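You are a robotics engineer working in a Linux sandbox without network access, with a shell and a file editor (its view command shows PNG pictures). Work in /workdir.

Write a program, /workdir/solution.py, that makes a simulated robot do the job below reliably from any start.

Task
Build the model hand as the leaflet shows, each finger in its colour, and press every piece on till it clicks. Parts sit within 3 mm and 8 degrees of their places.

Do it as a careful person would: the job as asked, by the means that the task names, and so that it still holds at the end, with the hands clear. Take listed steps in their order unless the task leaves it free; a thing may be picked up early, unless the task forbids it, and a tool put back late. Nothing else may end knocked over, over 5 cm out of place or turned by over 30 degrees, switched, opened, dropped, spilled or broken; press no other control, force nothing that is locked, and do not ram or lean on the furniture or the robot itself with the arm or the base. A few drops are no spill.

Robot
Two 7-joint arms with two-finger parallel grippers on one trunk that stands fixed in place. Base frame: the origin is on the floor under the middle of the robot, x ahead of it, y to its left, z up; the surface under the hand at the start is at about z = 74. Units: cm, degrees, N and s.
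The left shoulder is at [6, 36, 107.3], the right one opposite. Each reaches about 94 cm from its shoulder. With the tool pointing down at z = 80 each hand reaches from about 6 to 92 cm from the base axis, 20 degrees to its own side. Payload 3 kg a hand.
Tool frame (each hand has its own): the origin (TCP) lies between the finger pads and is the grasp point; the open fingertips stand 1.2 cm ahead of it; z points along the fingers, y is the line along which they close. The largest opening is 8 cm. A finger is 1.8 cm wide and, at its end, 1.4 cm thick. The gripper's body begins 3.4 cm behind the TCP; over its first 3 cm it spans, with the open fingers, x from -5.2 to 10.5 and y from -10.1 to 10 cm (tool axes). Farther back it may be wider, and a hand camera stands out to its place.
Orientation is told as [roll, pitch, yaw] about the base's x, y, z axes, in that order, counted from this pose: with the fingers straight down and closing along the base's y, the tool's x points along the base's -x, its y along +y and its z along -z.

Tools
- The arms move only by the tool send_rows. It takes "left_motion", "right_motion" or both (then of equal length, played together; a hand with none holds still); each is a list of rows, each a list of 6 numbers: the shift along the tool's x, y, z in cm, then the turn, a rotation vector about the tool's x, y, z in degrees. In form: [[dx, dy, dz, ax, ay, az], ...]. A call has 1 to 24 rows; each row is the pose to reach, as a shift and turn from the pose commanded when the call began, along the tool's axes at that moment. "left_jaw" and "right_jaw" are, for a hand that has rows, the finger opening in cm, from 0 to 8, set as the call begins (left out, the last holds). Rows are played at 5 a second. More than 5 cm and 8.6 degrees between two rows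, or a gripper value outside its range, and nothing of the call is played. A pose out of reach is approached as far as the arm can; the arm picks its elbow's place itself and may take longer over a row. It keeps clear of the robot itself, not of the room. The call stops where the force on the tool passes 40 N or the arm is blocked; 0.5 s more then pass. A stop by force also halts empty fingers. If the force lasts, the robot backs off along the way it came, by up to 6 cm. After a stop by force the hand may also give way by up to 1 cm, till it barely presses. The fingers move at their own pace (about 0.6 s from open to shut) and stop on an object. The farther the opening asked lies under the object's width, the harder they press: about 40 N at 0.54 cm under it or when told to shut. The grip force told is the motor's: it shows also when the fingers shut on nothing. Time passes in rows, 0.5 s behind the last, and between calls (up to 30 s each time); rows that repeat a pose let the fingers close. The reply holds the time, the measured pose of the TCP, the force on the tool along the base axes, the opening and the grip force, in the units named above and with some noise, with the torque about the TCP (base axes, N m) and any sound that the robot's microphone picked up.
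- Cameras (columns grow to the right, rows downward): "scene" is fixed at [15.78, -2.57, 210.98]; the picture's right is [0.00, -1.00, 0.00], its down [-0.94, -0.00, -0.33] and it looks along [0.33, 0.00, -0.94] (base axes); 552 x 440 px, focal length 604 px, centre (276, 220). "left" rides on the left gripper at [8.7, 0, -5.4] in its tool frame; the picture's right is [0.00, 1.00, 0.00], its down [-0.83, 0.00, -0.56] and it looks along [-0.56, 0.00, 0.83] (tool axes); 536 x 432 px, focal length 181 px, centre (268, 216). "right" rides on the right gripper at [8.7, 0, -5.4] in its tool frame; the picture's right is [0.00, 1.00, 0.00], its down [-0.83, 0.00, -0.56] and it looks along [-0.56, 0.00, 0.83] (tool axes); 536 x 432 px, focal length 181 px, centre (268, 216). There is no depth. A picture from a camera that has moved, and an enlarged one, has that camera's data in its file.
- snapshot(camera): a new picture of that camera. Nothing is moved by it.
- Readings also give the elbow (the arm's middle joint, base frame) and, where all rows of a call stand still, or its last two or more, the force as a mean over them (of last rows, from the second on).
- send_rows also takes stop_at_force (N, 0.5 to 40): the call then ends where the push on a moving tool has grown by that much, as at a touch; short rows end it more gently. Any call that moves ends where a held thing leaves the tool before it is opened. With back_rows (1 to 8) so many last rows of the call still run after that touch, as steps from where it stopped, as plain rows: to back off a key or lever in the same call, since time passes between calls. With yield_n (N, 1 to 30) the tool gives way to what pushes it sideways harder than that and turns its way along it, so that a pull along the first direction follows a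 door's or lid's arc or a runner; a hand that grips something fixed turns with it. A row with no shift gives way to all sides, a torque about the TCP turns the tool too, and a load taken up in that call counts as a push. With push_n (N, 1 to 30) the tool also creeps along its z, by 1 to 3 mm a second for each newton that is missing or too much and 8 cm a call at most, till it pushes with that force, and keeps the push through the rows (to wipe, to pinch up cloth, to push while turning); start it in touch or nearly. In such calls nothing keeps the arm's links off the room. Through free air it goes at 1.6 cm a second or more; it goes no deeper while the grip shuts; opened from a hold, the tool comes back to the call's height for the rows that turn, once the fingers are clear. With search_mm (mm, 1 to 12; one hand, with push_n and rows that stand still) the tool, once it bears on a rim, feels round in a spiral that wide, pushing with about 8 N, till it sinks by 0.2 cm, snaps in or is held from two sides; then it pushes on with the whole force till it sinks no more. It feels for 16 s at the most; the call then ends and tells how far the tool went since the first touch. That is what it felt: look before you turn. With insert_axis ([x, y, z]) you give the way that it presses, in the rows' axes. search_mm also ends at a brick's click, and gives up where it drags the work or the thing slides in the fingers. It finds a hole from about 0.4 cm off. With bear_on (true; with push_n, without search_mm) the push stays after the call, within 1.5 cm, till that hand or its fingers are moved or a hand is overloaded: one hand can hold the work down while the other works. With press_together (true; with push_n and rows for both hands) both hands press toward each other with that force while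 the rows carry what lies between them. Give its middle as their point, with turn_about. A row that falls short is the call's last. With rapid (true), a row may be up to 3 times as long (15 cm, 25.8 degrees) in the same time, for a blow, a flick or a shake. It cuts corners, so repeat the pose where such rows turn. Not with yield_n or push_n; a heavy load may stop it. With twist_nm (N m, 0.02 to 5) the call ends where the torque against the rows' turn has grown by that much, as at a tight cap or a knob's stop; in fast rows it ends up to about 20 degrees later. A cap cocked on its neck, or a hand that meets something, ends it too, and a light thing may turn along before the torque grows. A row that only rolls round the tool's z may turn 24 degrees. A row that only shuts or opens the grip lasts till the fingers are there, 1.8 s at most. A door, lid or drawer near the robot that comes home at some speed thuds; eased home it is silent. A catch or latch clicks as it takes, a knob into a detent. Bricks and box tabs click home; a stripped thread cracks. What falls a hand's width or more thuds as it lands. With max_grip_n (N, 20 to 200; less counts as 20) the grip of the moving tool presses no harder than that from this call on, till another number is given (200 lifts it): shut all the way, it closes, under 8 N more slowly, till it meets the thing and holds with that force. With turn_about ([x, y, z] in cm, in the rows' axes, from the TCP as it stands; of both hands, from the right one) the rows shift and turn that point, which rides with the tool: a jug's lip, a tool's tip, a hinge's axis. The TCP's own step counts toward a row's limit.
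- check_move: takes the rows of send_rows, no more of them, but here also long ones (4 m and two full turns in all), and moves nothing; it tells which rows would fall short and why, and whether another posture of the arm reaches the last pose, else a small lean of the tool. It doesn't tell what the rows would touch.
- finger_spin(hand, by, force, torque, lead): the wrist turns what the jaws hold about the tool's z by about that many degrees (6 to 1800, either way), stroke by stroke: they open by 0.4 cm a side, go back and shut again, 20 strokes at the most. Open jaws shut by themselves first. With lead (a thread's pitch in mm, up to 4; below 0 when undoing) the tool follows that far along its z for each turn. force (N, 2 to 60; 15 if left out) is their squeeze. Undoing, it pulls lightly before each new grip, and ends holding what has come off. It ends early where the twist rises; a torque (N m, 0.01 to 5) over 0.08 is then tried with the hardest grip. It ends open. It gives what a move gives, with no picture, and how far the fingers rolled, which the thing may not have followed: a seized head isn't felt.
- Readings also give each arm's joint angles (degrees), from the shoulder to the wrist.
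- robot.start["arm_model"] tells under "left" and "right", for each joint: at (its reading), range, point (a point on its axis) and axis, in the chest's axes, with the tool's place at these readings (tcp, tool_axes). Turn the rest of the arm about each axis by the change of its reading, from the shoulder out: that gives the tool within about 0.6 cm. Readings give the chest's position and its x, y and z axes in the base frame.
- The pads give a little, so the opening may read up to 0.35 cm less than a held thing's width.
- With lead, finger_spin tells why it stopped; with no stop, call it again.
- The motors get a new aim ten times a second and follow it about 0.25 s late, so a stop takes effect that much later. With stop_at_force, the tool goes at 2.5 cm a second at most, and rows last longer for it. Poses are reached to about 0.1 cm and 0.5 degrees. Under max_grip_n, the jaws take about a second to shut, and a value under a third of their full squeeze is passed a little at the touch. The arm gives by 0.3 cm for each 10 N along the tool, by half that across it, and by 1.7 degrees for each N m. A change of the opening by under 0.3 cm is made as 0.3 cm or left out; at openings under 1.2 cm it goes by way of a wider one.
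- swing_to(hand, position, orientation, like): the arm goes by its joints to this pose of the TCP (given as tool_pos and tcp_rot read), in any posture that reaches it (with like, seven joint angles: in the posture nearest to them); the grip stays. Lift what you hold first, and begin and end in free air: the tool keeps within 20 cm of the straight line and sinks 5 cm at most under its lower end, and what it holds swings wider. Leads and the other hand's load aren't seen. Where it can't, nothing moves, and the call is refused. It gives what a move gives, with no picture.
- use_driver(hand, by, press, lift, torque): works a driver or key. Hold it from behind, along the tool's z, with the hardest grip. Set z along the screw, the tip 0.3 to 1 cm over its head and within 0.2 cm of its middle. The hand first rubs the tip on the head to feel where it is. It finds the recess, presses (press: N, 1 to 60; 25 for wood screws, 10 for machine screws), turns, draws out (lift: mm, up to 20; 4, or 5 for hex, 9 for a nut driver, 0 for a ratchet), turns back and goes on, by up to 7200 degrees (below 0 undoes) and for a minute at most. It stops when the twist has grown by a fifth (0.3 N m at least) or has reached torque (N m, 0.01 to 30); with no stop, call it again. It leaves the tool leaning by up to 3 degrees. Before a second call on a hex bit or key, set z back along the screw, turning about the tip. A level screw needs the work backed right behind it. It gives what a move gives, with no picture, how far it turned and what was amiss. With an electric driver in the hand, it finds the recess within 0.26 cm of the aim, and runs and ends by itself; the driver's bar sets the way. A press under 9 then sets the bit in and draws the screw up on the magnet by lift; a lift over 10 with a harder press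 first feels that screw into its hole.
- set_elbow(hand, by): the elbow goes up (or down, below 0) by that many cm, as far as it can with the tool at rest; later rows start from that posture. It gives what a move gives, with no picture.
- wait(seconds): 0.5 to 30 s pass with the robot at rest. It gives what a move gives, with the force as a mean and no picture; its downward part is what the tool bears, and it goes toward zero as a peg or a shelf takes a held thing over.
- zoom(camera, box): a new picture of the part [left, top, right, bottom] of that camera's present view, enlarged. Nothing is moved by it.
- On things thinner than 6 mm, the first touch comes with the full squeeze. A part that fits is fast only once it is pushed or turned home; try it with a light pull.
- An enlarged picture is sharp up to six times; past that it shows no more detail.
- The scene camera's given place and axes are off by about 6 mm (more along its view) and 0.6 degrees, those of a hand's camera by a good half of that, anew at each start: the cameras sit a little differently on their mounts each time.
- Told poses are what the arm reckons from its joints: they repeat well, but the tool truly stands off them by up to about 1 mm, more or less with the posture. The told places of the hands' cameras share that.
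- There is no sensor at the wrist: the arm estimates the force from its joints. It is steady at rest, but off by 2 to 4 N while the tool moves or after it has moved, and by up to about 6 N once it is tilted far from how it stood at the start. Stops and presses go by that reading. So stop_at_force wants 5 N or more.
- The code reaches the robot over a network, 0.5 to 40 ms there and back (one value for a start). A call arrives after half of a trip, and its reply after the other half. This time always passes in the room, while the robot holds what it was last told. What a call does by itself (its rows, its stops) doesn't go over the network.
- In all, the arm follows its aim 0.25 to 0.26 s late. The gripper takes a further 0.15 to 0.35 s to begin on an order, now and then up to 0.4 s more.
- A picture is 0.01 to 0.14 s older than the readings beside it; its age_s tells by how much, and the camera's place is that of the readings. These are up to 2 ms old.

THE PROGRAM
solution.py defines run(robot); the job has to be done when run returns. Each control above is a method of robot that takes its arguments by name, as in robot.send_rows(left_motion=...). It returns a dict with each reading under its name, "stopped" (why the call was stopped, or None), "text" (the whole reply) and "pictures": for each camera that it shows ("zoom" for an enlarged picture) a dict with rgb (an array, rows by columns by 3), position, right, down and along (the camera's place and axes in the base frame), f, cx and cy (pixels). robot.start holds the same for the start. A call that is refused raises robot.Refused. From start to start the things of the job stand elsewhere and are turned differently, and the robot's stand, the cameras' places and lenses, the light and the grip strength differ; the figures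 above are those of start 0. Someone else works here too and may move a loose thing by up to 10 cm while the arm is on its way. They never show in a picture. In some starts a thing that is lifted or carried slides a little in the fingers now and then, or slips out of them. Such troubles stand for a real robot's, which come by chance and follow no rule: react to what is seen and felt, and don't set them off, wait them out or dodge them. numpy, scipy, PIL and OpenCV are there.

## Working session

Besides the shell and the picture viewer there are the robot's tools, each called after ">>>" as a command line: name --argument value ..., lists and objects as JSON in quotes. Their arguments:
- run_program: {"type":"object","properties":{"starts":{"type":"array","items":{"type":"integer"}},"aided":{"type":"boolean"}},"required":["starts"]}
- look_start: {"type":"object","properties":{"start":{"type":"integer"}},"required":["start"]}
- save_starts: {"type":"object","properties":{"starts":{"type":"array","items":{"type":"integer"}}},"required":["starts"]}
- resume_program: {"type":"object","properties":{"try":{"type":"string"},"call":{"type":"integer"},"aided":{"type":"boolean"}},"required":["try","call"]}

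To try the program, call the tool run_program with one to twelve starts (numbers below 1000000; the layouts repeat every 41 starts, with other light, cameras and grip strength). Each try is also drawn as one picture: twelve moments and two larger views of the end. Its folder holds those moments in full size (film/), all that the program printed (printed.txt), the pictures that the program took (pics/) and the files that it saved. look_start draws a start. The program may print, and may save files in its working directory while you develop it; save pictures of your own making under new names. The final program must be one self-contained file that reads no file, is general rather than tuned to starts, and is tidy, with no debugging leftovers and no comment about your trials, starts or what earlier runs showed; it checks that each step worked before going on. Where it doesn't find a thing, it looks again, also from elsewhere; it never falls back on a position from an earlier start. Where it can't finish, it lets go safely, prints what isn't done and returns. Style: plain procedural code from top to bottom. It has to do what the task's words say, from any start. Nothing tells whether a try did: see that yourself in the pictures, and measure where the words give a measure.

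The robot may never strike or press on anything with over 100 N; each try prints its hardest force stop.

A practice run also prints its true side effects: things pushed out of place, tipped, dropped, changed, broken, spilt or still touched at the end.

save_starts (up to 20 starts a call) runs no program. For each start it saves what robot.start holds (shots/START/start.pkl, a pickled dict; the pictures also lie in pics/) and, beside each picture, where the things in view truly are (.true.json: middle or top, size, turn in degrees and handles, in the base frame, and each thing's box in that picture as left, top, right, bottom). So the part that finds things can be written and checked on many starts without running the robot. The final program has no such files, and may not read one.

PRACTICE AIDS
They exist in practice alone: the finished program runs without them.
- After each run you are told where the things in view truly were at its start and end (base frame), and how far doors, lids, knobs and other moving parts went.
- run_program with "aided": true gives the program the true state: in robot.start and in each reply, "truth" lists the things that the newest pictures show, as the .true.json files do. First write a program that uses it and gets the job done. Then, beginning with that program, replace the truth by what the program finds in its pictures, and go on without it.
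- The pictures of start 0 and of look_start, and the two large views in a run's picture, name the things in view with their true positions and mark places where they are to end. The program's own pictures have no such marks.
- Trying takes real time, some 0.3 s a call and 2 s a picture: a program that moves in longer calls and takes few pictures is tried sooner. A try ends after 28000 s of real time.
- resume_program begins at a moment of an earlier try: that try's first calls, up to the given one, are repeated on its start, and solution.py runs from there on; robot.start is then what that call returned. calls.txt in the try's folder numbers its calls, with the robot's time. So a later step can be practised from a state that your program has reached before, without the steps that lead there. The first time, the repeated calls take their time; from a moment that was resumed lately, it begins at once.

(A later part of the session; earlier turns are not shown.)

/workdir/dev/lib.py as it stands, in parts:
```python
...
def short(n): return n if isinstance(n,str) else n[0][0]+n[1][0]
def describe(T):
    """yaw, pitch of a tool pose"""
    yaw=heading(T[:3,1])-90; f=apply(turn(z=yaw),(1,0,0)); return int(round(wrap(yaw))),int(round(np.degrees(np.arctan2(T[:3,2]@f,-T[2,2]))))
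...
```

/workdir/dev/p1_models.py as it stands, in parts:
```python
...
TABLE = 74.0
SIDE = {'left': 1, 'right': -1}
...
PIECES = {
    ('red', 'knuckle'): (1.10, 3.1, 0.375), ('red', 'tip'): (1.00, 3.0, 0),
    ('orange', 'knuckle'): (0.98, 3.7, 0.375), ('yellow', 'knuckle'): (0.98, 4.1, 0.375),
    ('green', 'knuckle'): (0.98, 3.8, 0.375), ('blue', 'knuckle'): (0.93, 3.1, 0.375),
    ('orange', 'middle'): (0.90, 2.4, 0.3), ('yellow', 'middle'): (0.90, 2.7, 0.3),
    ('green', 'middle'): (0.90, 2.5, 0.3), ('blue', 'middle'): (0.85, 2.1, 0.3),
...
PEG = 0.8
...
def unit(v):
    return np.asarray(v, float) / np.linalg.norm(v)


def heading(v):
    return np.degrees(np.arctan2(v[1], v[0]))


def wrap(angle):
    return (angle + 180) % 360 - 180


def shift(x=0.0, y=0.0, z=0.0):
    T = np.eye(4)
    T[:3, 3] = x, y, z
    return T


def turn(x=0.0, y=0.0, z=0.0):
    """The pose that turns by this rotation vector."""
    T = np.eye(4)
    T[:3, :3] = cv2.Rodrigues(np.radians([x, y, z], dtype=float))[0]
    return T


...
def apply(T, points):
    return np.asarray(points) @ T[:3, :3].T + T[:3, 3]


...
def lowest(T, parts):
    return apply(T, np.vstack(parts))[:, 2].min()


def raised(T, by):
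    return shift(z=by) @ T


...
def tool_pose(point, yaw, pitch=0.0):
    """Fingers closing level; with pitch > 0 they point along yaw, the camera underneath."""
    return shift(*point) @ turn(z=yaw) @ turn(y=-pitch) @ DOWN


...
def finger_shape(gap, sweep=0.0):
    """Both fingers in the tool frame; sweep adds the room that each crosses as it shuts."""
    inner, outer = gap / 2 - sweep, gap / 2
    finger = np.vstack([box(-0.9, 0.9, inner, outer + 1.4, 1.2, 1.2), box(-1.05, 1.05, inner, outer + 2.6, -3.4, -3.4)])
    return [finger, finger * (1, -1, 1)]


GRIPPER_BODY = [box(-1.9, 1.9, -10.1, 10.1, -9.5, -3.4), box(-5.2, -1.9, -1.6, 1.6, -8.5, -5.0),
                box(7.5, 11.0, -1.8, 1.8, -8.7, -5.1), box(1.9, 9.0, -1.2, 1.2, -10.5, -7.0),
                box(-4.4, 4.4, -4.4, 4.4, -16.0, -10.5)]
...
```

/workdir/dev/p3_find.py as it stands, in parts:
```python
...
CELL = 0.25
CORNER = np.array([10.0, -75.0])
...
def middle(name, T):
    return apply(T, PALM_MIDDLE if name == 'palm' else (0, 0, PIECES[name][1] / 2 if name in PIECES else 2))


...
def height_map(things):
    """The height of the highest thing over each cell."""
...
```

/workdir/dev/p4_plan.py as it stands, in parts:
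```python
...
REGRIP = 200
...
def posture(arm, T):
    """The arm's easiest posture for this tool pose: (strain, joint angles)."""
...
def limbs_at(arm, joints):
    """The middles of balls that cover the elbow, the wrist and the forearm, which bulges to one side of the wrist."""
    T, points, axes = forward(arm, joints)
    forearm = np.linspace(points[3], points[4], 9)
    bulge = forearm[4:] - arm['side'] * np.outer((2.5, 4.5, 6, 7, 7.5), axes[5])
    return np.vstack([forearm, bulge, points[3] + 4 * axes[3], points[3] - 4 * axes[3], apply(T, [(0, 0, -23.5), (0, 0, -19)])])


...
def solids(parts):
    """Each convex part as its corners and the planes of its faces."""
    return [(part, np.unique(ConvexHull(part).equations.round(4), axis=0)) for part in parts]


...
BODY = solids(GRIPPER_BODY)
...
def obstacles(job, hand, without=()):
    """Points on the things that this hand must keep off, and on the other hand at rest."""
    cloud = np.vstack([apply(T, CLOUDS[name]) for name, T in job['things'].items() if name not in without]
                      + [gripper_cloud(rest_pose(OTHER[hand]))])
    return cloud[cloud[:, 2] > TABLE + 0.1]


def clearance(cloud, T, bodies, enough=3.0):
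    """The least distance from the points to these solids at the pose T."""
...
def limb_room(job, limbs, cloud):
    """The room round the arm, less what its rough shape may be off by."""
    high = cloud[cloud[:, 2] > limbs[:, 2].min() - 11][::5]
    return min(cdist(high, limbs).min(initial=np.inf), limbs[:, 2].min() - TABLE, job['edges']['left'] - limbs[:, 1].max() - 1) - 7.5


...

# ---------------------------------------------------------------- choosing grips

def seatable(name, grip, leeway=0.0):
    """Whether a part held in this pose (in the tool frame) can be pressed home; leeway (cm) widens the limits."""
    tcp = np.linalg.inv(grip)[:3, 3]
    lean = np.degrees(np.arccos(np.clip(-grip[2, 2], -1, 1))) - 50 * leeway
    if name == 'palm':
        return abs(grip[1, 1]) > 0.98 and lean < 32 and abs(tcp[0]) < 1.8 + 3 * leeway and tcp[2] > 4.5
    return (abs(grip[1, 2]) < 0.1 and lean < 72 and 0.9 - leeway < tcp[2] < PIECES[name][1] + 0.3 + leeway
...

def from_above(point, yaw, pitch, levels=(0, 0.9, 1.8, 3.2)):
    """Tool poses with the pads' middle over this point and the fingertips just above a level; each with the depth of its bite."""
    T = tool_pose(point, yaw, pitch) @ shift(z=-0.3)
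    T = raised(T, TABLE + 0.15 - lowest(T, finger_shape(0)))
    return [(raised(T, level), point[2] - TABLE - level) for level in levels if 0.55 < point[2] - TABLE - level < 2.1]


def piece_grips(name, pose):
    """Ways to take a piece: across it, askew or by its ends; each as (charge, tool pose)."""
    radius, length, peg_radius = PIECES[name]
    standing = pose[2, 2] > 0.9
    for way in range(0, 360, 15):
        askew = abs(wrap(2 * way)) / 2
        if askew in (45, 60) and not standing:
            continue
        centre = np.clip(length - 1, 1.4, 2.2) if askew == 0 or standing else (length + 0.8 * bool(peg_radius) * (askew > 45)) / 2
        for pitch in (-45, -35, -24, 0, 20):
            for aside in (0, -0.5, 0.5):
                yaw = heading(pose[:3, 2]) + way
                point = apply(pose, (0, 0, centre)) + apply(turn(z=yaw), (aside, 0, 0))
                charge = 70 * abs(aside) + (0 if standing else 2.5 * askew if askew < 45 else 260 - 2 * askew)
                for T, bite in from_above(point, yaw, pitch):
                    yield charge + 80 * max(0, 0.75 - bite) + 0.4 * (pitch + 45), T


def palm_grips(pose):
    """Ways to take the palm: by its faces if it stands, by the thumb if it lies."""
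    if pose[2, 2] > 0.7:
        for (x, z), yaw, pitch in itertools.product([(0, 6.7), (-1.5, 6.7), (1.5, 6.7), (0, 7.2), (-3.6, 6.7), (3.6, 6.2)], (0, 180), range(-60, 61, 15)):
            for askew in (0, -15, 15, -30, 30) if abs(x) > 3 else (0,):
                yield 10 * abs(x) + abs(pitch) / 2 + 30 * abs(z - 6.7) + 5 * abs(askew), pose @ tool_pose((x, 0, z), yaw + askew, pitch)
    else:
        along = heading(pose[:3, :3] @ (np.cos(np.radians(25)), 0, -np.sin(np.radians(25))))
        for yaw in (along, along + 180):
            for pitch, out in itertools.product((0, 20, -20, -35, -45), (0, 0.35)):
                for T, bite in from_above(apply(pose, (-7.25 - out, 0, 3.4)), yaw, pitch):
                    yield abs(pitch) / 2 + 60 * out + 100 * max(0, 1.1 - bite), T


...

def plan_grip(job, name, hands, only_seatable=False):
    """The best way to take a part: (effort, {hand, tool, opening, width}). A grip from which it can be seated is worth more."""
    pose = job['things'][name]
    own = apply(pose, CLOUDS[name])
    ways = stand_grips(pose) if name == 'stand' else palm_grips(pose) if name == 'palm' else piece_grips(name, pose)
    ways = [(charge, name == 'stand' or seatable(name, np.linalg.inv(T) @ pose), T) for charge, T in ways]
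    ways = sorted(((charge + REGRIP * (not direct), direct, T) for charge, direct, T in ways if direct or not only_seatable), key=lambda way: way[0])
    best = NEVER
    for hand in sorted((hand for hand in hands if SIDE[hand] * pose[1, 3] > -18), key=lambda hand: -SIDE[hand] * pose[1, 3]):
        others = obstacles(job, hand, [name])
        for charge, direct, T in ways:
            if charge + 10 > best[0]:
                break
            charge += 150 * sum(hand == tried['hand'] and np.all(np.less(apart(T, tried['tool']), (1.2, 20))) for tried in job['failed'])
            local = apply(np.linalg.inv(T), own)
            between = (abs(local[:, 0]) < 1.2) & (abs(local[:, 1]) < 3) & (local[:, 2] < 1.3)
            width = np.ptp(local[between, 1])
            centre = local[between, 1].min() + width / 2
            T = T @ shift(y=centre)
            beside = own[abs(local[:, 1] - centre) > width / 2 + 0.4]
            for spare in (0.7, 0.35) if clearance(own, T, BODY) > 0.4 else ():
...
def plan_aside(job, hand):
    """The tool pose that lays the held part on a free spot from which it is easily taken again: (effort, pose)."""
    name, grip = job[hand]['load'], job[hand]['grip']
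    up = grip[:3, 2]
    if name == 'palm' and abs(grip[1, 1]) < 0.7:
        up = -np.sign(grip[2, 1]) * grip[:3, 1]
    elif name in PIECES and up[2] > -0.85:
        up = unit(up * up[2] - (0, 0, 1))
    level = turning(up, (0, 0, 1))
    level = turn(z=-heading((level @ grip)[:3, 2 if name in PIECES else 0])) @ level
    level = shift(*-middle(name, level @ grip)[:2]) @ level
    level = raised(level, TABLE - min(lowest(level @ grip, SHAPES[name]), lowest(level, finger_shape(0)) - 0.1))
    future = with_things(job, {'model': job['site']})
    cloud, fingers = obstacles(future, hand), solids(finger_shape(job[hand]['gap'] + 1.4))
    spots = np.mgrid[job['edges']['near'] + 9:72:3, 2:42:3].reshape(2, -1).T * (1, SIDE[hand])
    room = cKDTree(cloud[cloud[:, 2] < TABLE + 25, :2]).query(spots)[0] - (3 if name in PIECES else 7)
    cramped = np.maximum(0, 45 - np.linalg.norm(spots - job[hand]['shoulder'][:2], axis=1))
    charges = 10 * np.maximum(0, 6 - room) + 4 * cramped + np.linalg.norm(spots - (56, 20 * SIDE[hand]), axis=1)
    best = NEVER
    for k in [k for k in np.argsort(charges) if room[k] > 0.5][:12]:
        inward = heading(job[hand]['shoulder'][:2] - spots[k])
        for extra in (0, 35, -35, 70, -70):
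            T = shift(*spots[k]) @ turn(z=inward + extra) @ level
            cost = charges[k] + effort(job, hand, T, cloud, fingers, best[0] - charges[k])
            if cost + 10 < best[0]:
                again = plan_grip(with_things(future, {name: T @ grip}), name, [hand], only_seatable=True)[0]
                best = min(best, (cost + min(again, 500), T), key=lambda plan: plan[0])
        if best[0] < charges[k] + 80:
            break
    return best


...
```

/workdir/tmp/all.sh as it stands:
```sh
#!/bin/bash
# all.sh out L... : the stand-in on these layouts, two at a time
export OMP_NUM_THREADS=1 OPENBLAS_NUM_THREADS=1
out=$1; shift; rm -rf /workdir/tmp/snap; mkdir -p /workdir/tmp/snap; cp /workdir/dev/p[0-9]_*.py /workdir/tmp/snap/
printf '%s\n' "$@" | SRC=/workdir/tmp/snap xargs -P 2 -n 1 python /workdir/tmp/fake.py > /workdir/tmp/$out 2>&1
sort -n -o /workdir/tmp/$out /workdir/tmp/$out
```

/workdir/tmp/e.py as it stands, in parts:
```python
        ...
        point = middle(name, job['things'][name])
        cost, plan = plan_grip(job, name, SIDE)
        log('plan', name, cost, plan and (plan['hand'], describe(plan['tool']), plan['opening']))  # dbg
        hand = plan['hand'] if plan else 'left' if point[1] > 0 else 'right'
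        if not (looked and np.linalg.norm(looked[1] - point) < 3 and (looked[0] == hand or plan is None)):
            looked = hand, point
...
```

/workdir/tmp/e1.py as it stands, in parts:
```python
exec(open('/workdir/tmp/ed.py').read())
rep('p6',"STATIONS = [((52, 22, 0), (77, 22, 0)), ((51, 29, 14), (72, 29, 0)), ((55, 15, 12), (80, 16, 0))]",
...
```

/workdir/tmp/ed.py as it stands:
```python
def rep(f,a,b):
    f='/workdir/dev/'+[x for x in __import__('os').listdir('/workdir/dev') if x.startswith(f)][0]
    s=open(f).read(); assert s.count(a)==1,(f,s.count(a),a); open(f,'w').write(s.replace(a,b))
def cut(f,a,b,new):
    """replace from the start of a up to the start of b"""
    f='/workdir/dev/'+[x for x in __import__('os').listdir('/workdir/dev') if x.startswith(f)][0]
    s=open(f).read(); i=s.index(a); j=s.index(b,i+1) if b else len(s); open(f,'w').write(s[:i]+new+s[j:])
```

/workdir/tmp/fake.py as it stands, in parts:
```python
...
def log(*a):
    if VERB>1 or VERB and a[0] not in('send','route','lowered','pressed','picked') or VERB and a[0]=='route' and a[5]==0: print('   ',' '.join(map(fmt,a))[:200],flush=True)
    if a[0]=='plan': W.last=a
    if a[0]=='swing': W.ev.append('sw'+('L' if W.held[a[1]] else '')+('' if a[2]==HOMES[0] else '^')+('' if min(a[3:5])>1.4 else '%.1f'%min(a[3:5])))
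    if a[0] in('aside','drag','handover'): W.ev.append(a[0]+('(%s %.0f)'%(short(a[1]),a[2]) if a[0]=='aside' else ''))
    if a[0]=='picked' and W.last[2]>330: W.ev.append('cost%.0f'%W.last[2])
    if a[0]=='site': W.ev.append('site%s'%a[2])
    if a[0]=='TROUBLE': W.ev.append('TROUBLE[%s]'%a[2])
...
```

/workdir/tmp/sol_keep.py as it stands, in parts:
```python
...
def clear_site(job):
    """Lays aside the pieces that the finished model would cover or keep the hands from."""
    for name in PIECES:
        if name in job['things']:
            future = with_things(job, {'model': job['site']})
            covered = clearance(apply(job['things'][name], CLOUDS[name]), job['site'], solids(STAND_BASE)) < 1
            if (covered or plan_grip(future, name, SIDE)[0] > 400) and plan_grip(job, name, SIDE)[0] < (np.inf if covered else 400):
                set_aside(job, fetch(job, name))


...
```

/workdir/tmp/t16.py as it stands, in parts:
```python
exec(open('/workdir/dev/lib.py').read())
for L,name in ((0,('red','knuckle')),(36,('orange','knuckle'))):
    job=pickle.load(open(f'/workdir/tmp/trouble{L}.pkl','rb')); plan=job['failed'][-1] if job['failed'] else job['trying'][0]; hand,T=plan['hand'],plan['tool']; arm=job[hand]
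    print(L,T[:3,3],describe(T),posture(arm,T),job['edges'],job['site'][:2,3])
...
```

```bash
cd /workdir; cat dev/lib.py | head -80; cat > tmp/t1.py <<'EOF'
exec(open('/workdir/dev/lib.py').read())
for L in map(int,sys.argv[1:]):
    job=pickle.load(open(f'tmp/trouble{L}.pkl','rb'))
    print(L,job['edges'],job['built'][-1:], [(h,job[h]['load']) for h in SIDE])
    for n,T in job['things'].items():
        if n not in job['built']: print('  ',n,middle(n,T).round(1), round(heading(T[:3,2] if n in PIECES else T[:3,0])), round(T[2,2],2))
    hm=height_map(job['things']); im=np.clip((hm-TABLE)*40,0,255).astype(np.uint8)[::-1,::-1]
    im=cv2.cvtColor(cv2.resize(im,None,fx=2,fy=2),cv2.COLOR_GRAY2BGR)
    for n,T in job['things'].items():
        if n in PIECES and n not in job['built']:
            p=(middle(n,T)[:2]-CORNER)/CELL; cv2.putText(im,short(n),(int(1200-2*p[1])+8,int(840-2*p[0])),0,0.5,(0,255,255),1)
    cv2.imwrite(f'tmp/h{L}.png',im)
EOF
python tmp/t1.py 9 14 18
```

```text
import glob,pickle,sys,time,json,os
def log(*a): LOG.append(a)
LOG=[]
src=''.join(open(f).read() for f in sorted(glob.glob(os.environ.get('SRC','/workdir/dev')+'/p[0-9]_*.py')))
exec(compile(src,'sol','exec'),globals())
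np.set_printoptions(precision=2,suppress=True,linewidth=170)
def rd_pose(S_,h):
    T=np.eye(4); T[:3,:3]=Rotation.from_euler('xyz',S_[h+'_tcp_rot'],degrees=True).as_matrix(); T=T@DOWN; T[:3,3]=S_[h+'_tool_pos']; return T
def tname(n):
    w=n.split(); return {'wrist':'stand','printed':'palm'}.get(w[0]) or (w[0],'knuckle' if w[1]=='knuckle' else 'tip' if w[2]=='tip' else 'middle')
def true_piece(t):
    n=tname(t['name']); L=PIECES[n][1]+(PEG if PIECES[n][2] else 0)
    return shift(*t['centre'])@turn(z=t['yaw']-90)@turn(y=t['tilt'])@shift(z=-L/2)
def draw(view,rgb,items,col=(255,0,255)):
    im=np.ascontiguousarray(rgb[:,:,::-1]).copy()
    for parts in items:
        P,_=outline(view,parts,600)
        if len(P):
            for u in project(view,P)[0]:
                if abs(u).max()<2000: cv2.circle(im,(int(round(u[0])),int(round(u[1]))),0,col,-1)
    return im
def mont(ims,cols,out='tmp/a.png',sc=1):
    ims=[cv2.resize(i,None,fx=sc,fy=sc,interpolation=cv2.INTER_AREA) if sc!=1 else i for i in ims]
    while len(ims)%cols: ims.append(ims[0]*0)
    cv2.imwrite('/workdir/'+out,np.vstack([np.hstack(ims[i:i+cols]) for i in range(0,len(ims),cols)]))
def survey_views(s):
    D=pickle.load(open(f'/workdir/runs/014_start{s}/survey.pkl','rb')); cams={}; views=[]
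    for h,S_,ps in D['views']:
        if h not in cams:
            v=make_view(ps[0],8,{'mount':MOUNT,'table':np.zeros(2,np.float32)})
            cams[h]={'mount':true_mount(v),'table':np.median(v['chroma'][140:250,130:400].reshape(-1,2),0)}
        for p in ps:
            v=make_view(p,8,cams[h]); v['rgb']=p['rgb']; views.append(v)
    return D,cams,views
def rectify(v,T,xr,yr,s):
    X,Y=np.meshgrid(np.arange(xr[0]*s,xr[1]*s)/s,np.arange(yr[1]*s,yr[0]*s,-1)/s)
    im=sample(np.ascontiguousarray(v['rgb'][:,:,::-1]),project(v,apply(T,np.dstack([X,Y,0*X])))[0])
    for x in range(int(np.ceil(xr[0])),int(xr[1])+1):
        for y in range(int(np.ceil(yr[0])),int(yr[1])+1):
            cv2.circle(im,(int((x-xr[0])*s),int((yr[1]-y)*s)),1 if x%5==0 and y%5==0 else 0,(255,255,0),-1)
    return im
def report(things,truth):
    """errors against the truth list"""
    out=[];worst=0
    for n,t in truth.items():
        k=tname(n)
        if k not in things: out.append(f'MISSING {k}'); continue
        T=things[k]
        if k=='stand': e=T[:2,3]-t['centre'][:2]; out.append('stand %s %.1f'%(e,wrap(heading(T[:,0])-t['yaw'])))
        elif k=='palm': e=apply(T,(-1.7,0,4.75))-t['centre']; out.append('palm %s yaw %.1f tilt %.1f/%d'%(e,wrap(heading(T[:,0])-t['yaw']),np.degrees(np.arccos(T[2,2])),t['tilt']))
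        else:
            L=PIECES[k][1]+(PEG if PIECES[k][2] else 0); e=apply(T,(0,0,L/2))-t['centre']; a=np.degrees(np.arccos(np.clip(T[:3,2]@true_piece(t)[:3,2],-1,1)))
            if np.linalg.norm(e)>0.55 or a>10: out.append('%s %s %s a%.0f t%d/%d'%(*k,e,a,np.degrees(np.arccos(T[2,2])),t['tilt']))
    return ' | '.join(out)

def offline_job(s):
    th,edges=pickle.load(open(f'/workdir/tmp/things{s}.pkl','rb')); S_=pickle.load(open(f'/workdir/shots/{s}/start.pkl','rb'))

    job={'things':th,'edges':edges,'built':[],'failed':[]}
    for h in SIDE: job[h]={'side':SIDE[h],'shoulder':np.array(S_['chest position'])+(6,36*SIDE[h],0),'tool':tool_pose((42,34*SIDE[h],115),0),'load':None,'grip':None,'gap':1.7}
    return job
def short(n): return n if isinstance(n,str) else n[0][0]+n[1][0]
def describe(T):
    """yaw, pitch of a tool pose"""
    yaw=heading(T[:3,1])-90; f=apply(turn(z=yaw),(1,0,0)); return int(round(wrap(yaw))),int(round(np.degrees(np.arctan2(T[:3,2]@f,-T[2,2]))))
def kept(path):
    small,rest_,truth=pickle.load(open(path if path.startswith('/') else '/workdir/runs/'+path,'rb')); views=[]
    for v in small:
        rgb=cv2.imdecode(v['rgb'],1); colour=np.log(cv2.GaussianBlur(rgb.astype(np.float32),(0,0),0.8)+6)
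        views.append(dict(v,rgb=rgb,open=cv2.imdecode(v['open'],0).astype(np.float32),light=colour.mean(2),chroma=colour[...,[0,2]]-colour[...,[1]]-v['table'],scores={}))
    return views,rest_,truth
def over(v,*items):
    """items: (parts, bgr)"""
    im=v['rgb']
    for parts,col in items: im=draw(v,im,[parts],col)[:,:,::-1]
    return np.ascontiguousarray(im[:,:,::-1])
9 {'near': np.float64(26.75), 'left': np.float64(53.25), 'right': np.float64(-67.5)} [('yellow', 'knuckle')] [('left', None), ('right', None)]
   leaflet [86.5  1.5 76. ] 0 1.0
   long board [73.5 11.6 76. ] 98 1.0
   short board [ 66.7 -33.6  76. ] 90 1.0
   rack [ 81.6 -30.   76. ] 90 1.0
   ('orange', 'tip') [59.  10.9 74.8] 65 -0.03
   ('orange', 'middle') [ 72.9 -19.9  74.9] -106 0.02
   ('yellow', 'middle') [79.6 -2.7 74.9] 173 0.02
   ('yellow', 'tip') [ 80.  -14.   74.8] -156 -0.03
   ('green', 'middle') [79.5 14.6 75. ] 172 0.14
   ('green', 'tip') [56.1 -1.8 74.8] -23 -0.03
   ('green', 'knuckle') [ 90.9 -28.9  75. ] -30 0.0
   ('blue', 'tip') [71.6 -3.3 74.8] -17 -0.05
   ('blue', 'knuckle') [ 74.3 -29.1  75. ] 52 0.02
   ('blue', 'middle') [ 68.9 -19.5  74.9] 116 0.02
   stand [41. -0. 76.] 0 1.0
14 {'near': np.float64(31.75), 'left': np.float64(53.25), 'right': np.float64(-66.25)} [('yellow', 'knuckle')] [('left', None), ('right', None)]
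   leaflet [89.5  3.5 76. ] 6 1.0
   long board [77.4 17.9 76. ] 81 1.0
   short board [ 74.9 -32.2  76. ] 85 1.0
   rack [ 86.5 -29.6  76. ] 90 1.0
   ('orange', 'middle') [83.9 -5.5 74.9] 111 0.02
   ('orange', 'tip') [ 71.6 -21.3  74.8] 100 -0.03
   ('yellow', 'tip') [ 78.2 -44.9  74.8] -45 -0.03
   ('yellow', 'middle') [59.8 -3.3 74.9] -20 0.02
   ('green', 'tip') [77.4 16.3 75.7] 172 -0.03
   ('green', 'knuckle') [ 73.7 -26.9  75.8] -95 0.0
   ('green', 'middle') [59.7 -7.8 74.9] 82 0.02
   ('blue', 'middle') [ 63.4 -22.2  74.9] -26 0.02
   ('blue', 'tip') [80.9 11.4 75.6] -27 -0.05
   ('blue', 'knuckle') [ 91.5 -21.8  75. ] 62 0.02
   stand [42. -0. 76.] 0 1.0
18 {'near': np.float64(26.75), 'left': np.float64(53.5), 'right': np.float64(-67.0)} [('blue', 'middle')] [('left', ('orange', 'tip')), ('right', None)]
   leaflet [86.5  2.  76. ] 0 1.0
   long board [72.  13.3 76. ] 75 1.0
   short board [ 66.6 -33.4  76. ] 90 1.0
   rack [ 81.6 -29.8  76. ] 90 1.0
   ('yellow', 'tip') [ 74.8 -20.2  74.8] -1 -0.03
   ('green', 'tip') [76.  -4.4 74.8] 111 -0.03
   ('blue', 'tip') [59.6 13.3 74.8] -110 -0.05
   stand [48. -0. 76.] 0 1.0
```

```bash
cd /workdir; cat > tmp/t2.py <<'EOF'
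exec(open('/workdir/dev/lib.py').read())
L=int(sys.argv[1]); name=tuple(sys.argv[2:4]); hand=sys.argv[4]
job=pickle.load(open(f'tmp/trouble{L}.pkl','rb'))
pose=job['things'][name]; print(job[hand]['shoulder'], np.linalg.norm((middle(name,pose)-job[hand]['shoulder'])[:2]))
others=obstacles(job,hand,[name]); rows=[]
for charge,T in piece_grips(name,pose):
    s,q=posture(job[hand],T)
    if q is None: continue
    fingers=solids(finger_shape(2+0.7,0.35)); tips=lowest(T,[p for p,_ in fingers])
    rows.append((charge,describe(T),round(s),posture(job[hand],raised(T,5))[0],round(clearance(others[others[:,2]>tips-0.08],T,fingers,1),2),round(clearance(others,T,BODY)-0.4,2),round(apply(T,np.vstack(GRIPPER_BODY))[:,2].min()-TABLE-0.4,2),round(limb_room(job,limbs_at(job[hand],q),others),2),q.round()))
for r in sorted(rows,key=lambda r:r[0])[:30]: print(r)
print(len(rows))
EOF
python tmp/t2.py 9 green knuckle right; python tmp/t2.py 14 blue knuckle right; ls shots/9/pics shots/14/pics
```

```text
[  6.   -36.01 107.31] 85.15094719659936
(0.0, (150, -45), 12, np.float64(9.025831811515236), np.float64(1.0), np.float64(-2.0), np.float64(1.09), np.float64(1.59), array([  17.,   77.,  -21.,   55.,  -36.,   20., -101.]))
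(4.0, (150, -35), 26, np.float64(6.34606577693611), np.float64(1.0), np.float64(-2.04), np.float64(2.36), np.float64(3.3), array([  13.,   77.,  -13.,   51.,  -23.,   28., -119.]))
(8.4, (150, -24), 133, np.float64(43.2266562554221), np.float64(1.0), np.float64(-1.34), np.float64(3.55), np.float64(1.61), array([   9.,   85.,   -8.,   31.,  -10.,   45., -134.]))
(35.0, (150, -45), 24, np.float64(8.135326517260358), np.float64(1.0), np.float64(-1.97), np.float64(1.09), np.float64(1.58), array([  15.,   78.,  -18.,   53.,  -39.,   22., -101.]))
(35.0, (150, -45), 9, np.float64(8.264484870225136), np.float64(1.0), np.float64(-2.25), np.float64(1.09), np.float64(2.11), array([  9.,  74.,  -6.,  55., -58.,  25., -92.]))
(37.5, (135, -45), 68, np.float64(17.74114797286012), np.float64(1.0), np.float64(-2.3), np.float64(1.09), np.float64(2.01), array([ 13.,  80.,  -9.,  43., -47.,  40., -89.]))
(37.5, (165, -45), 10, np.float64(8.887864044688309), np.float64(1.0), np.float64(-1.93), np.float64(1.09), np.float64(0.63), array([   5.,   74.,   -5.,   57.,  -59.,   11., -104.]))
(39.0, (150, -35), 45, np.float64(7.07348886139357), np.float64(1.0), np.float64(-1.73), np.float64(2.36), np.float64(3.18), array([  11.,   79.,  -10.,   47.,  -25.,   30., -119.]))
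(39.0, (150, -35), 14, np.float64(6.145623659894085), np.float64(1.0), np.float64(-2.04), np.float64(2.36), np.float64(3.16), array([  17.,   76.,  -19.,   54.,  -14.,   26., -122.]))
(41.5, (135, -35), 108, np.float64(36.061962194234916), np.float64(1.0), np.float64(-1.52), np.float64(2.36), np.float64(1.63), array([  15.,   84.,  -18.,   37.,  -18.,   43., -107.]))
(41.5, (165, -35), 6, np.float64(5.791628638845124), np.float64(1.0), np.float64(-1.99), np.float64(2.36), np.float64(3.61), array([   5.,   74.,   -1.,   57.,  -34.,   19., -131.]))
(43.4, (150, -24), 83, np.float64(29.217557920141797), np.float64(1.0), np.float64(-1.36), np.float64(3.55), np.float64(1.75), array([   8.,   81.,   -3.,   39.,  -17.,   42., -131.]))
(45.9, (165, -24), 40, np.float64(7.624110620970905), np.float64(1.0), np.float64(-1.62), np.float64(3.55), np.float64(3.41), array([   6.,   78.,   -0.,   46.,  -14.,   34., -149.]))
(63.5, (-15, 20), 100, np.float64(35.08089678736219), np.float64(1.0), np.float64(-1.49), np.float64(2.22), np.float64(3.11), array([ 8., 82., -6., 36., -3., 43., 25.]))
(72.5, (135, -45), 85, np.float64(24.812723627137043), np.float64(1.0), np.float64(-1.95), np.float64(1.09), np.float64(1.63), array([ 15.,  82., -15.,  41., -39.,  40., -92.]))
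(72.5, (135, -45), 53, np.float64(11.845381328798123), np.float64(1.0), np.float64(-1.96), np.float64(1.09), np.float64(1.95), array([ 16.,  79., -14.,  46., -42.,  39., -89.]))
(72.5, (165, -45), 10, np.float64(8.921993617767328), np.float64(1.0), np.float64(-1.63), np.float64(1.09), np.float64(0.32), array([   6.,   76.,   -5.,   55.,  -56.,   12., -107.]))
(72.5, (165, -45), 10, np.float64(9.804643072078925), np.float64(1.0), np.float64(-2.03), np.float64(1.09), np.float64(0.99), array([   5.,   73.,   -4.,   59.,  -63.,   11., -101.]))
(75.0, (-180, -45), 20, np.float64(15.989481256110588), np.float64(1.0), np.float64(-1.61), np.float64(1.09), np.float64(0.09), array([  -8.,   78.,   14.,   55.,  -71.,    7., -122.]))
(76.5, (135, -35), 152, np.float64(45.70906679813265), np.float64(1.0), np.float64(-1.42), np.float64(2.36), np.float64(1.09), array([  16.,   88.,  -23.,   30.,  -11.,   45., -110.]))
(76.5, (135, -35), 82, np.float64(27.26228995676942), np.float64(1.0), np.float64(-1.93), np.float64(2.36), np.float64(0.89), array([  14.,   81.,  -13.,   41.,  -26.,   42., -104.]))
(76.5, (165, -35), 6, np.float64(5.475823243754643), np.float64(1.0), np.float64(-1.64), np.float64(2.36), np.float64(3.4), array([   8.,   75.,   -6.,   55.,  -23.,   18., -137.]))
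(76.5, (165, -35), 6, np.float64(5.729513753364496), np.float64(1.0), np.float64(-1.99), np.float64(2.36), np.float64(3.67), array([   6.,   73.,   -3.,   60.,  -32.,   17., -131.]))
(79.0, (-180, -35), 3, np.float64(3.2768238872992046), np.float64(1.0), np.float64(-1.1), np.float64(2.36), np.float64(5.39), array([   7.,   73.,   -3.,   61.,   -3.,   11., -170.]))
(80.9, (165, -24), 70, np.float64(20.821673487885562), np.float64(1.0), np.float64(-1.45), np.float64(3.55), np.float64(3.2), array([   8.,   80.,   -5.,   42.,   -7.,   36., -152.]))
(80.9, (165, -24), 22, np.float64(3.520957047383468), np.float64(1.0), np.float64(-1.68), np.float64(3.55), np.float64(3.64), array([   9.,   76.,   -7.,   50.,   -5.,   32., -152.]))
(83.4, (-180, -24), 24, np.float64(2.5721971979193823), np.float64(1.0), np.float64(-1.1), np.float64(3.55), np.float64(5.71), array([   6.,   76.,   -1.,   50.,   -2.,   30., -173.]))
(98.5, (-15, 20), 59, np.float64(19.77958148700159), np.float64(1.0), np.float64(-1.66), np.float64(2.22), np.float64(3.29), array([  6.,  79.,   0.,  43., -11.,  40.,  28.]))
(101.0, (0, 20), 69, np.float64(22.596316988943627), np.float64(1.0), np.float64(-1.1), np.float64(2.22), np.float64(5.33), array([ 5., 80.,  0., 41., -3., 39.,  7.]))
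(110.0, (-180, -45), 20, np.float64(14.33560671168705), np.float64(1.0), np.float64(-1.47), np.float64(1.09), np.float64(-0.39), array([  -5.,   78.,    9.,   54.,  -61.,    5., -128.]))
44
[  6.   -36.02 107.3 ] 86.69421492205947
(37.5, (-133, -45), 83, np.float64(40.99739709344055), np.float64(0.83), np.float64(-1.03), np.float64(1.09), np.float64(7.57), array([ 7., 81.,  1., 42., 57., 32., 97.]))
(72.5, (-133, -45), 110, np.float64(56.779314451565874), np.float64(1.0), np.float64(-1.04), np.float64(1.09), np.float64(7.57), array([  6.,  84.,   3.,  39.,  52.,  32., 100.]))
(72.5, (-133, -45), 62, np.float64(26.636069398352895), np.float64(0.82), np.float64(-1.12), np.float64(1.09), np.float64(7.57), array([ 9., 80., -4., 45., 63., 33., 94.]))
(75.0, (-148, -45), 96, np.float64(65.66077029511266), np.float64(0.69), np.float64(-1.53), np.float64(1.09), np.float64(7.06), array([ 13.,  79.,  -4.,  48.,  64.,  19., 106.]))
(80.0, (152, -45), 88, np.float64(21.162682097931487), np.float64(0.44), np.float64(-1.75), np.float64(1.09), np.float64(1.51), array([  16.,   83.,  -11.,   41.,  -43.,   30., -101.]))
(110.0, (167, -45), 41, np.float64(7.4604319458172474), np.float64(0.61), np.float64(-0.41), np.float64(1.09), np.float64(-0.12), array([  20.,   81.,  -20.,   51.,  -24.,   12., -122.]))
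(110.0, (-148, -45), 123, np.float64(79.05328226494694), np.float64(1.0), np.float64(-1.45), np.float64(1.09), np.float64(7.06), array([ 20.,  83., -23.,  44.,  82.,  26., 106.]))
(110.0, (-148, -45), 75, np.float64(58.28048389089613), np.float64(0.35), np.float64(-1.53), np.float64(1.09), np.float64(7.37), array([ 13.,  78.,  -6.,  51.,  68.,  19., 103.]))
(114.0, (167, -35), 62, np.float64(9.368837556104886), np.float64(0.63), np.float64(-0.37), np.float64(2.36), np.float64(3.59), array([  14.,   81.,   -8.,   45.,  -19.,   24., -137.]))
(114.0, (-148, -35), 128, np.float64(84.40116901350508), np.float64(1.0), np.float64(-0.64), np.float64(2.36), np.float64(3.66), array([ -16.,   91.,   53.,   47.,  -54.,   28., -194.]))
(115.0, (152, -45), 116, np.float64(31.270806621380494), np.float64(0.35), np.float64(-1.87), np.float64(1.09), np.float64(1.32), array([  20.,   86.,  -21.,   38.,  -27.,   29., -107.]))
(115.0, (152, -45), 67, np.float64(13.471436915183498), np.float64(0.53), np.float64(-1.4), np.float64(1.09), np.float64(1.75), array([ 16.,  81.,  -8.,  44., -48.,  30., -98.]))
(119.0, (152, -35), 115, np.float64(35.03572907008365), np.float64(0.51), np.float64(-1.61), np.float64(2.36), np.float64(4.72), array([  17.,   85.,  -12.,   36.,  -21.,   36., -119.]))
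(145.0, (167, -45), 60, np.float64(8.147297033214732), np.float64(0.52), np.float64(-0.5), np.float64(1.09), np.float64(-0.28), array([  18.,   82.,  -18.,   48.,  -26.,   13., -122.]))
(145.0, (167, -45), 24, np.float64(7.390687489396813), np.float64(0.7), np.float64(-0.75), np.float64(1.09), np.float64(0.12), array([  20.,   79.,  -20.,   54.,  -27.,   11., -119.]))
(149.0, (167, -35), 93, np.float64(21.581578379863092), np.float64(0.56), np.float64(-0.66), np.float64(2.36), np.float64(3.71), array([  15.,   84.,  -11.,   40.,  -13.,   26., -140.]))
(149.0, (167, -35), 39, np.float64(4.304452297831525), np.float64(0.7), np.float64(-0.18), np.float64(2.36), np.float64(3.67), array([  16.,   79.,  -10.,   49.,  -16.,   22., -137.]))
17
shots/14/pics:
000_left.json
000_left.png
000_left.true.json
000_right.json
000_right.png
000_right.true.json
000_scene.json
000_scene.png
000_scene.true.json

shots/9/pics:
000_left.json
000_left.png
000_left.true.json
000_right.json
000_right.png
000_right.true.json
000_scene.json
000_scene.png
000_scene.true.json
```

View /workdir/shots/9/pics/000_scene.png

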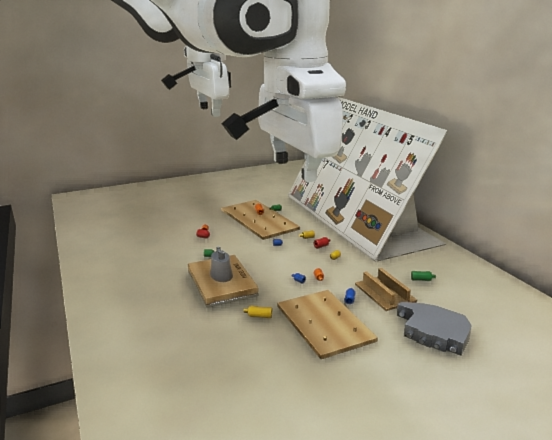

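View /workdir/shots/14/pics/000_scene.png

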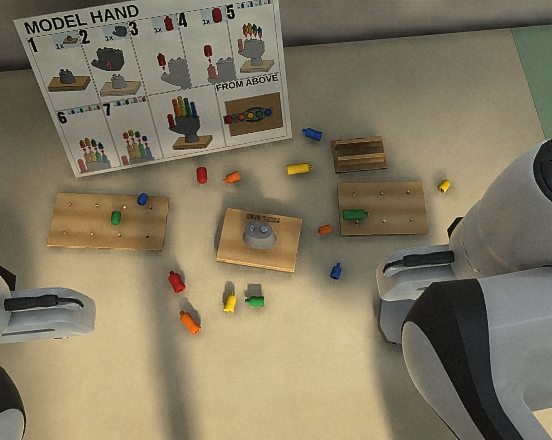

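```bash
cd /workdir; cat > tmp/e2.py <<'EOF'
exec(open('/workdir/tmp/ed.py').read())
cut('p4','def from_above','def palm_grips','''def from_above(point, yaw, pitch):
    """Tool poses with the pads' middle over this point and the fingertips just above the table or a board; each with the depth of its bite."""
    T = tool_pose(point, yaw, pitch) @ shift(z=-0.3)
    T = raised(T, TABLE + 0.15 - lowest(T, finger_shape(0)))
    return [(raised(T, level), point[2] - TABLE - level) for level in (0, 0.9, 1.8, 3.2) if 0.55 < point[2] - TABLE - level < 2.1]


def piece_grips(name, pose, most):
    """Ways to take a piece: across it, askew or by its ends; each as (charge, tool pose), with charges up to the most."""
    _, length, peg_radius = PIECES[name]
    standing = pose[2, 2] > 0.9
    for way, pitch, aside in itertools.product(range(0, 360, 15), PITCHES, ASIDES):
        askew, yaw = 0 if standing else abs(wrap(2 * way)) // 2, heading(pose[:3, 2]) + way
        charge = SKEWS[askew] + PITCHES[pitch] + ASIDES[aside]
        if charge < most and (askew < 45 or abs(aside) < 1):
            centre = np.clip(length - 1, 1.4, 2.2) if askew == 0 else (length + PEG * bool(peg_radius) * (askew > 45)) / 2
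            for T, bite in from_above(apply(pose, (0, 0, centre)) + apply(turn(z=yaw), (aside, 0, 0)), yaw, pitch):
                yield charge + 80 * max(0, 0.75 - bite), T
                if most > 500:
                    yield charge + 200, raised(T, bite - 0.55)


''')
rep('p4','''# ---------------------------------------------------------------- choosing grips
''','''# ---------------------------------------------------------------- choosing grips

# Charges for a grip on a piece: by its angle off square, the tool's pitch, and how far it is off the best spot.
SKEWS = {0: 0, 15: 38, 30: 75, 45: 300, 60: 260, 75: 110, 90: 80}
PITCHES = {-45: 0, -35: 4, -24: 8, 0: 18, 20: 26, -52: 200, -40: 200, -30: 200, -12: 200}
ASIDES = {0: 0, -0.5: 35, 0.5: 35, -1: 200, 1: 200}

''')
rep('p4','''def plan_grip(job, name, hands, only_seatable=False):
    """The best way to take a part: (effort, {hand, tool, opening, width}). A grip from which it can be seated is worth more."""''',
'''def plan_grip(job, name, hands, most=np.inf):
    """The best way to take a part, among those charged less than the most: (effort, {hand, tool, opening, width}).
    A grip from which it can't be seated is charged for the second one that it takes."""''')
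rep('p4',"piece_grips(name, pose)\n","piece_grips(name, pose, most)\n")
rep('p4',"for charge, direct, T in ways if direct or not only_seatable), key","for charge, direct, T in ways), key")
rep('p4',"            if charge + 10 > best[0]:\n","            if charge >= min(most, best[0] - 10):\n")
rep('p4',"name, [hand], only_seatable=True)[0]","name, [hand], REGRIP)[0]")
rep('p7',"plan_grip(future, name, SIDE)[0] > 400) and plan_grip(job, name, SIDE)[0] <","plan_grip(future, name, SIDE, 400)[0] > 400) and plan_grip(job, name, SIDE)[0] <")
EOF
python tmp/e2.py; cat > tmp/t3.py <<'EOF'
exec(open('/workdir/dev/lib.py').read())
for L,name in((9,('green','knuckle')),(14,('blue','knuckle')),(14,('green','knuckle')),(14,('blue','middle'))):
    job=pickle.load(open(f'tmp/trouble{L}.pkl','rb')); t0=time.time()
    c,p=plan_grip(job,name,SIDE); print(L,name,c,p and (describe(p['tool']),p['tool'][:3,3],p['opening'],p['width']),time.time()-t0)
job=pickle.load(open('tmp/trouble18.pkl','rb')); G=job['left']['grip']; print(G, describe(job['left']['tool']),job['left']['tool'][:3,3],job['left']['gap'])
EOF
python tmp/t3.py
```

```text
9 ('green', 'knuckle') 871.2056429741169 ((-150, -24), array([ 90.52, -29.16,  76.04]), np.float64(5.6576370886489205), np.float64(4.25763708864892)) 7.450955390930176
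14 ('blue', 'knuckle') 711.7883452415584 ((-178, -24), array([ 91.08, -21.56,  75.61]), np.float64(5.313589338384682), np.float64(3.913589338384682)) 6.926074981689453
14 ('green', 'knuckle') 296.80905663351103 ((-95, -45), array([ 73.6 , -28.41,  76.53]), np.float64(3.3599999999999937), np.float64(1.9599999999999937)) 3.13557767868042
14 ('blue', 'middle') 12.27398462281624 ((-26, -35), array([ 63.91, -22.45,  75.65]), np.float64(3.0999999999999956), np.float64(1.6999999999999957)) 0.37924838066101074
[[-0.97 -0.    0.26 -1.04]
 [ 0.   -1.   -0.    0.  ]
 [ 0.26 -0.    0.97 -0.96]
 [ 0.    0.    0.    1.  ]] (158, -35) [73.59  5.69 78.65] 1.5355
```

```bash
cd /workdir; cat > tmp/e3.py <<'EOF'
exec(open('/workdir/tmp/ed.py').read())
rep('p4',"        up = unit(up * up[2] - (0, 0, 1))\n","        up = apply(turn(y=-np.clip(np.degrees(np.arctan(up[2] / (up[0] + 1e-9))), -20, 45)), (0, 0, -1))\n")
EOF
python tmp/e3.py; python - <<'EOF'
exec(open('/workdir/dev/lib.py').read())
for a in ((0.7,0,0.7),(-0.94,0,0.34),(0.82,0,0.57),(-0.82,0,-0.57),(0.26,0,0.97)):
    up=np.array(a); print(unit(up*up[2]-(0,0,1)), apply(turn(y=-np.clip(np.degrees(np.arctan(up[2] / (up[0] + 1e-9))), -20, 45)), (0, 0, -1)))
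print(tool_pose((0,0,0),0,-45)[2,:3], tool_pose((0,0,0),0,20)[2,:3])
EOF
(bash tmp/all.sh o2.txt $(seq 0 40) > /dev/null 2>&1 &) ; sleep 570; cat tmp/o2.txt | sed -E 's/aside\([a-z]+ /as(/g; s/stand:site//; s/ +/ /g'
```

```text
[ 0.69  0.   -0.72] [ 0.71  0.   -0.71]
[-0.34  0.   -0.94] [-0.34  0.   -0.94]
[ 0.57  0.   -0.82] [ 0.57  0.   -0.82]
[ 0.57 -0.   -0.82] [ 0.57  0.   -0.82]
[ 0.97  0.   -0.23] [ 0.71  0.   -0.71]
[ 0.71  0.   -0.71] [-0.34  0.   -0.94]
0 built 15 141s | [48. -2.] | palm:drag,handover | rt:sw,as(101),swL | ok:sw | bk:as(27) | ym:sw | gm:cost386,as(36) | yt:sw
1 built 15 199s | [48. 0.] | palm:handover | rk:as(61) | rt:as(63) | ok:sw | yk:sw | gk:sw | bk:cost423,as(29),sw-0.4,HIT body -0.1 gk swing,sw | bm:cost508,as(30),sw^ | yt:as(90),sw | gt:as(32)
2 built 15 97s | [ 48. -10.] | palm:handover | rt:sw,as(47) | yk:sw | gk:as(87) | om:cost343,as(56)
3 built 15 182s | [39. 0.] | palm:drag,handover | rt:sw,as(60) | ok:as(29) | yk:sw,as(83) | om:swL | ym:sw | gm:sw,sw | bm:cost402,as(37) | gt:sw | bt:sw
4 built 15 165s | [48. 6.] | palm:handover | rk:sw,as(55),sw,swL | rt:sw,swL^ | ok:sw-0.4 | yk:sw | gk:cost422 | bk:cost513,as(25) | ym:sw,cost331,as(32) | bm:sw | ot:as(73) | yt:sw | gt:as(16)
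6 built 15 96s | [48. -4.] | palm:handover | rt:sw | bk:sw | om:as(72),sw | ot:as(61) | yt:sw
5 built 15 148s | [43. 0.] | palm:drag,handover,sw | rt:sw,as(113) | bk:cost357,as(23) | bm:as(24) | ot:as(62) | gt:as(23) | bt:cost342,as(17)
```

```bash
cd /workdir; pkill -f all.sh; pkill xargs; pkill -f fake.py; cat > tmp/e4.py <<'EOF'
exec(open('/workdir/tmp/ed.py').read())
cut('p4','SKEWS = ','\n\n','''SKEWS = {0: 0, 15: 38, 30: 75, 45: 450, 60: 400, 75: 110, 90: 80}
PITCHES = {-45: 0, -35: 4, -24: 8, 0: 18, 20: 26, -52: 400, -40: 400, -30: 400, -12: 400}
ASIDES = {0: 0, -0.5: 35, 0.5: 35, -1: 400, 1: 400}''')
rep('p4',"""                if most > 500:
                    yield charge + 200, raised(T, bite - 0.55)""","""                if charge + 400 < most:
                    yield charge + 400, raised(T, bite - 0.55)""")
rep('p4',"def plan_grip(job, name, hands, most=np.inf):","def plan_grip(job, name, hands, most=400):")
rep('p7',"plan_grip(future, name, SIDE, 400)[0] > 400)","plan_grip(future, name, SIDE)[0] > 400)")
rep('p7',"""        cost, plan = plan_grip(job, name, SIDE)
        log('plan'""","""        cost, plan = plan_grip(job, name, SIDE)
        if cost > 500:
            cost, plan = plan_grip(job, name, SIDE, 1400)
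        log('plan'""")
EOF
python tmp/e4.py; python tmp/t3.py; sed -i 's/plan_grip(job,name,SIDE)/plan_grip(job,name,SIDE,1400)/' tmp/t3.py; python tmp/t3.py; V=1 STOP=9 python tmp/fake.py 1 | tail -32
```

```text
9 ('green', 'knuckle') inf None 0.444934606552124
14 ('blue', 'knuckle') inf None 0.36930227279663086
14 ('green', 'knuckle') 322.28568488266694 ((-125, -35), array([ 73.61, -27.02,  76.55]), np.float64(4.734796268962862), np.float64(3.3347962689628616)) 1.1903445720672607
14 ('blue', 'middle') 12.27398462281624 ((-26, -35), array([ 63.91, -22.45,  75.65]), np.float64(3.0999999999999956), np.float64(1.6999999999999957)) 0.12801694869995117
[[-0.97 -0.    0.26 -1.04]
 [ 0.   -1.   -0.    0.  ]
 [ 0.26 -0.    0.97 -0.96]
 [ 0.    0.    0.    1.  ]] (158, -35) [73.59  5.69 78.65] 1.5355
9 ('green', 'knuckle') 1164.714952645335 ((-165, -24), array([ 90.25, -29.05,  75.61]), np.float64(5.2789049588769235), np.float64(3.878904958876923)) 2.6674880981445312
14 ('blue', 'knuckle') 851.7883452415584 ((-178, -24), array([ 91.08, -21.56,  75.61]), np.float64(5.313589338384682), np.float64(3.913589338384682)) 1.4505565166473389
14 ('green', 'knuckle') 322.28568488266694 ((-125, -35), array([ 73.61, -27.02,  76.55]), np.float64(4.734796268962862), np.float64(3.3347962689628616)) 1.1896238327026367
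14 ('blue', 'middle') 12.27398462281624 ((-26, -35), array([ 63.91, -22.45,  75.65]), np.float64(3.0999999999999956), np.float64(1.6999999999999957)) 0.16875743865966797
[[-0.97 -0.    0.26 -1.04]
 [ 0.   -1.   -0.    0.  ]
 [ 0.26 -0.    0.97 -0.96]
 [ 0.    0.    0.    1.  ]] (158, -35) [73.59  5.69 78.65] 1.5355
    swing right (5 10 0 135 0 35) 1.50 1.50 32 9 ([ 60  18 -54 134  24  38 -45] [  5  10   0 135   0  35 -29] [   5   10    0  135    0   35 -107] [   7   10   -2  135    1   35 -107])
    plan (orange knuckle) 94.48 (left (-2 -24) 3.36)
    plan (yellow knuckle) 143.94 (left (144 -45) 3.29)
    route left roll -72 room 0 z None 1 [  16   59   15   80    7   -2 -204]
    route left roll 288 room 0 z None 1 [ 33  26 -11  70  26  54 114]
    swing left (5 10 0 135 0 35) 1.50 1.50 12 17 ([   8   10   -3  135    1   35 -141] [   5   10    0  135    0   35 -140] [   5   10    0  135    0   35 -152] [ -50   17   54  134  -23   38 -136])
    plan (yellow knuckle) 143.94 (left (144 -45) 3.29)
    plan (green knuckle) 130.55 (right (171 20) 3.29)
    route left roll 70 room 0 z None 1 [ -53  -19   52  131   17   62 -121]
    route left roll -290 room 0 z None 1 [ -34   46   95   77  -18  121 -203]
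    swing left (5 10 0 135 0 35) 1.50 1.50 15 9 ([ -45   16   49  134  -20   37 -116] [   5   10    0  135    0   35 -130] [   5   10    0  135    0   35 -107] [   7   10   -2  135    1   35 -107])
    plan (green knuckle) 130.55 (right (171 20) 3.29)
    plan (blue knuckle) 423.30 (right (-165 -24) 5.44)
    route right roll -165 room 0 z None 1 [ 22  64   6  14  63 155  76]
    plan (blue knuckle) 423.30 (right (-165 -24) 5.44)
    aside (blue knuckle) 29.30 ([ 48.14 -13.95  75.82] (8 0))
    route right roll 173 room 0 z None 1 [  12    8    4   91   -1   61 -205]
    plan (blue knuckle) 14.62 (left (-82 -35) 3.25)
    route left roll 28 room 0 z None 4 [ 40  36  20  40 -30 130 -42]
    route left roll -332 room 0 z None 1 [  24   -6    2   98  -10   94 -206]
    no swing left (5 10 0 135 0 35) 1.50 -0.39 9 1 ([   8   10   -3  135    1   35 -108] [   5   10    0  135    0   35 -107] [  5  10   0 135   0  35 -26] [ 55  54  -3  68 -14  90 -26])
    no swing left (5 -10 0 130 0 60) 1.50 1.38 5 1 ([   8  -10   -3  130   -1   60 -107] [   5  -10    0  130    0   60 -107] [  5 -10   0 130   0  60 -26] [ 55  54  -3  68 -14  90 -26])
    swing left (5 10 0 135 0 35) 1.50 -0.39 9 1 ([   8   10   -3  135    1   35 -108] [   5   10    0  135    0   35 -107] [  5  10   0 135   0  35 -26] [ 55  54  -3  68 -14  90 -26])
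    HIT body -0.1 gk swing [59.05  4.45 86.67] (-63 -20)
    plan (blue knuckle) 14.62 (left (-82 -35) 3.25)
    route right roll -15 room 0 z None 1 [  87  -10  -68  148   33   33 -104]
    route right roll 345 room 0 z None 1 [  89  -47  -56  113  -29   91 -202]
    swing right (5 10 0 135 0 35) 1.50 1.50 9 10 ([  59   17  -53  134   23   38 -110] [  5  10   0 135   0  35 -94] [   5   10    0  135    0   35 -113] [  12   10   -7  135    2   35 -114])
    plan (orange middle) 46.02 (right (25 -35) 3.20)
    plan (orange middle) 46.02 (right (25 -35) 3.20)
The model hand is built.
1 built 8 49s | stand:site[48.  0.] | palm:handover | rk:aside(rk 61) | rt:aside(rt 63) | ok:sw | yk:sw | gk:sw | bk:cost423,aside(bk 29),sw-0.4,HIT body -0.1 gk swing,sw
```

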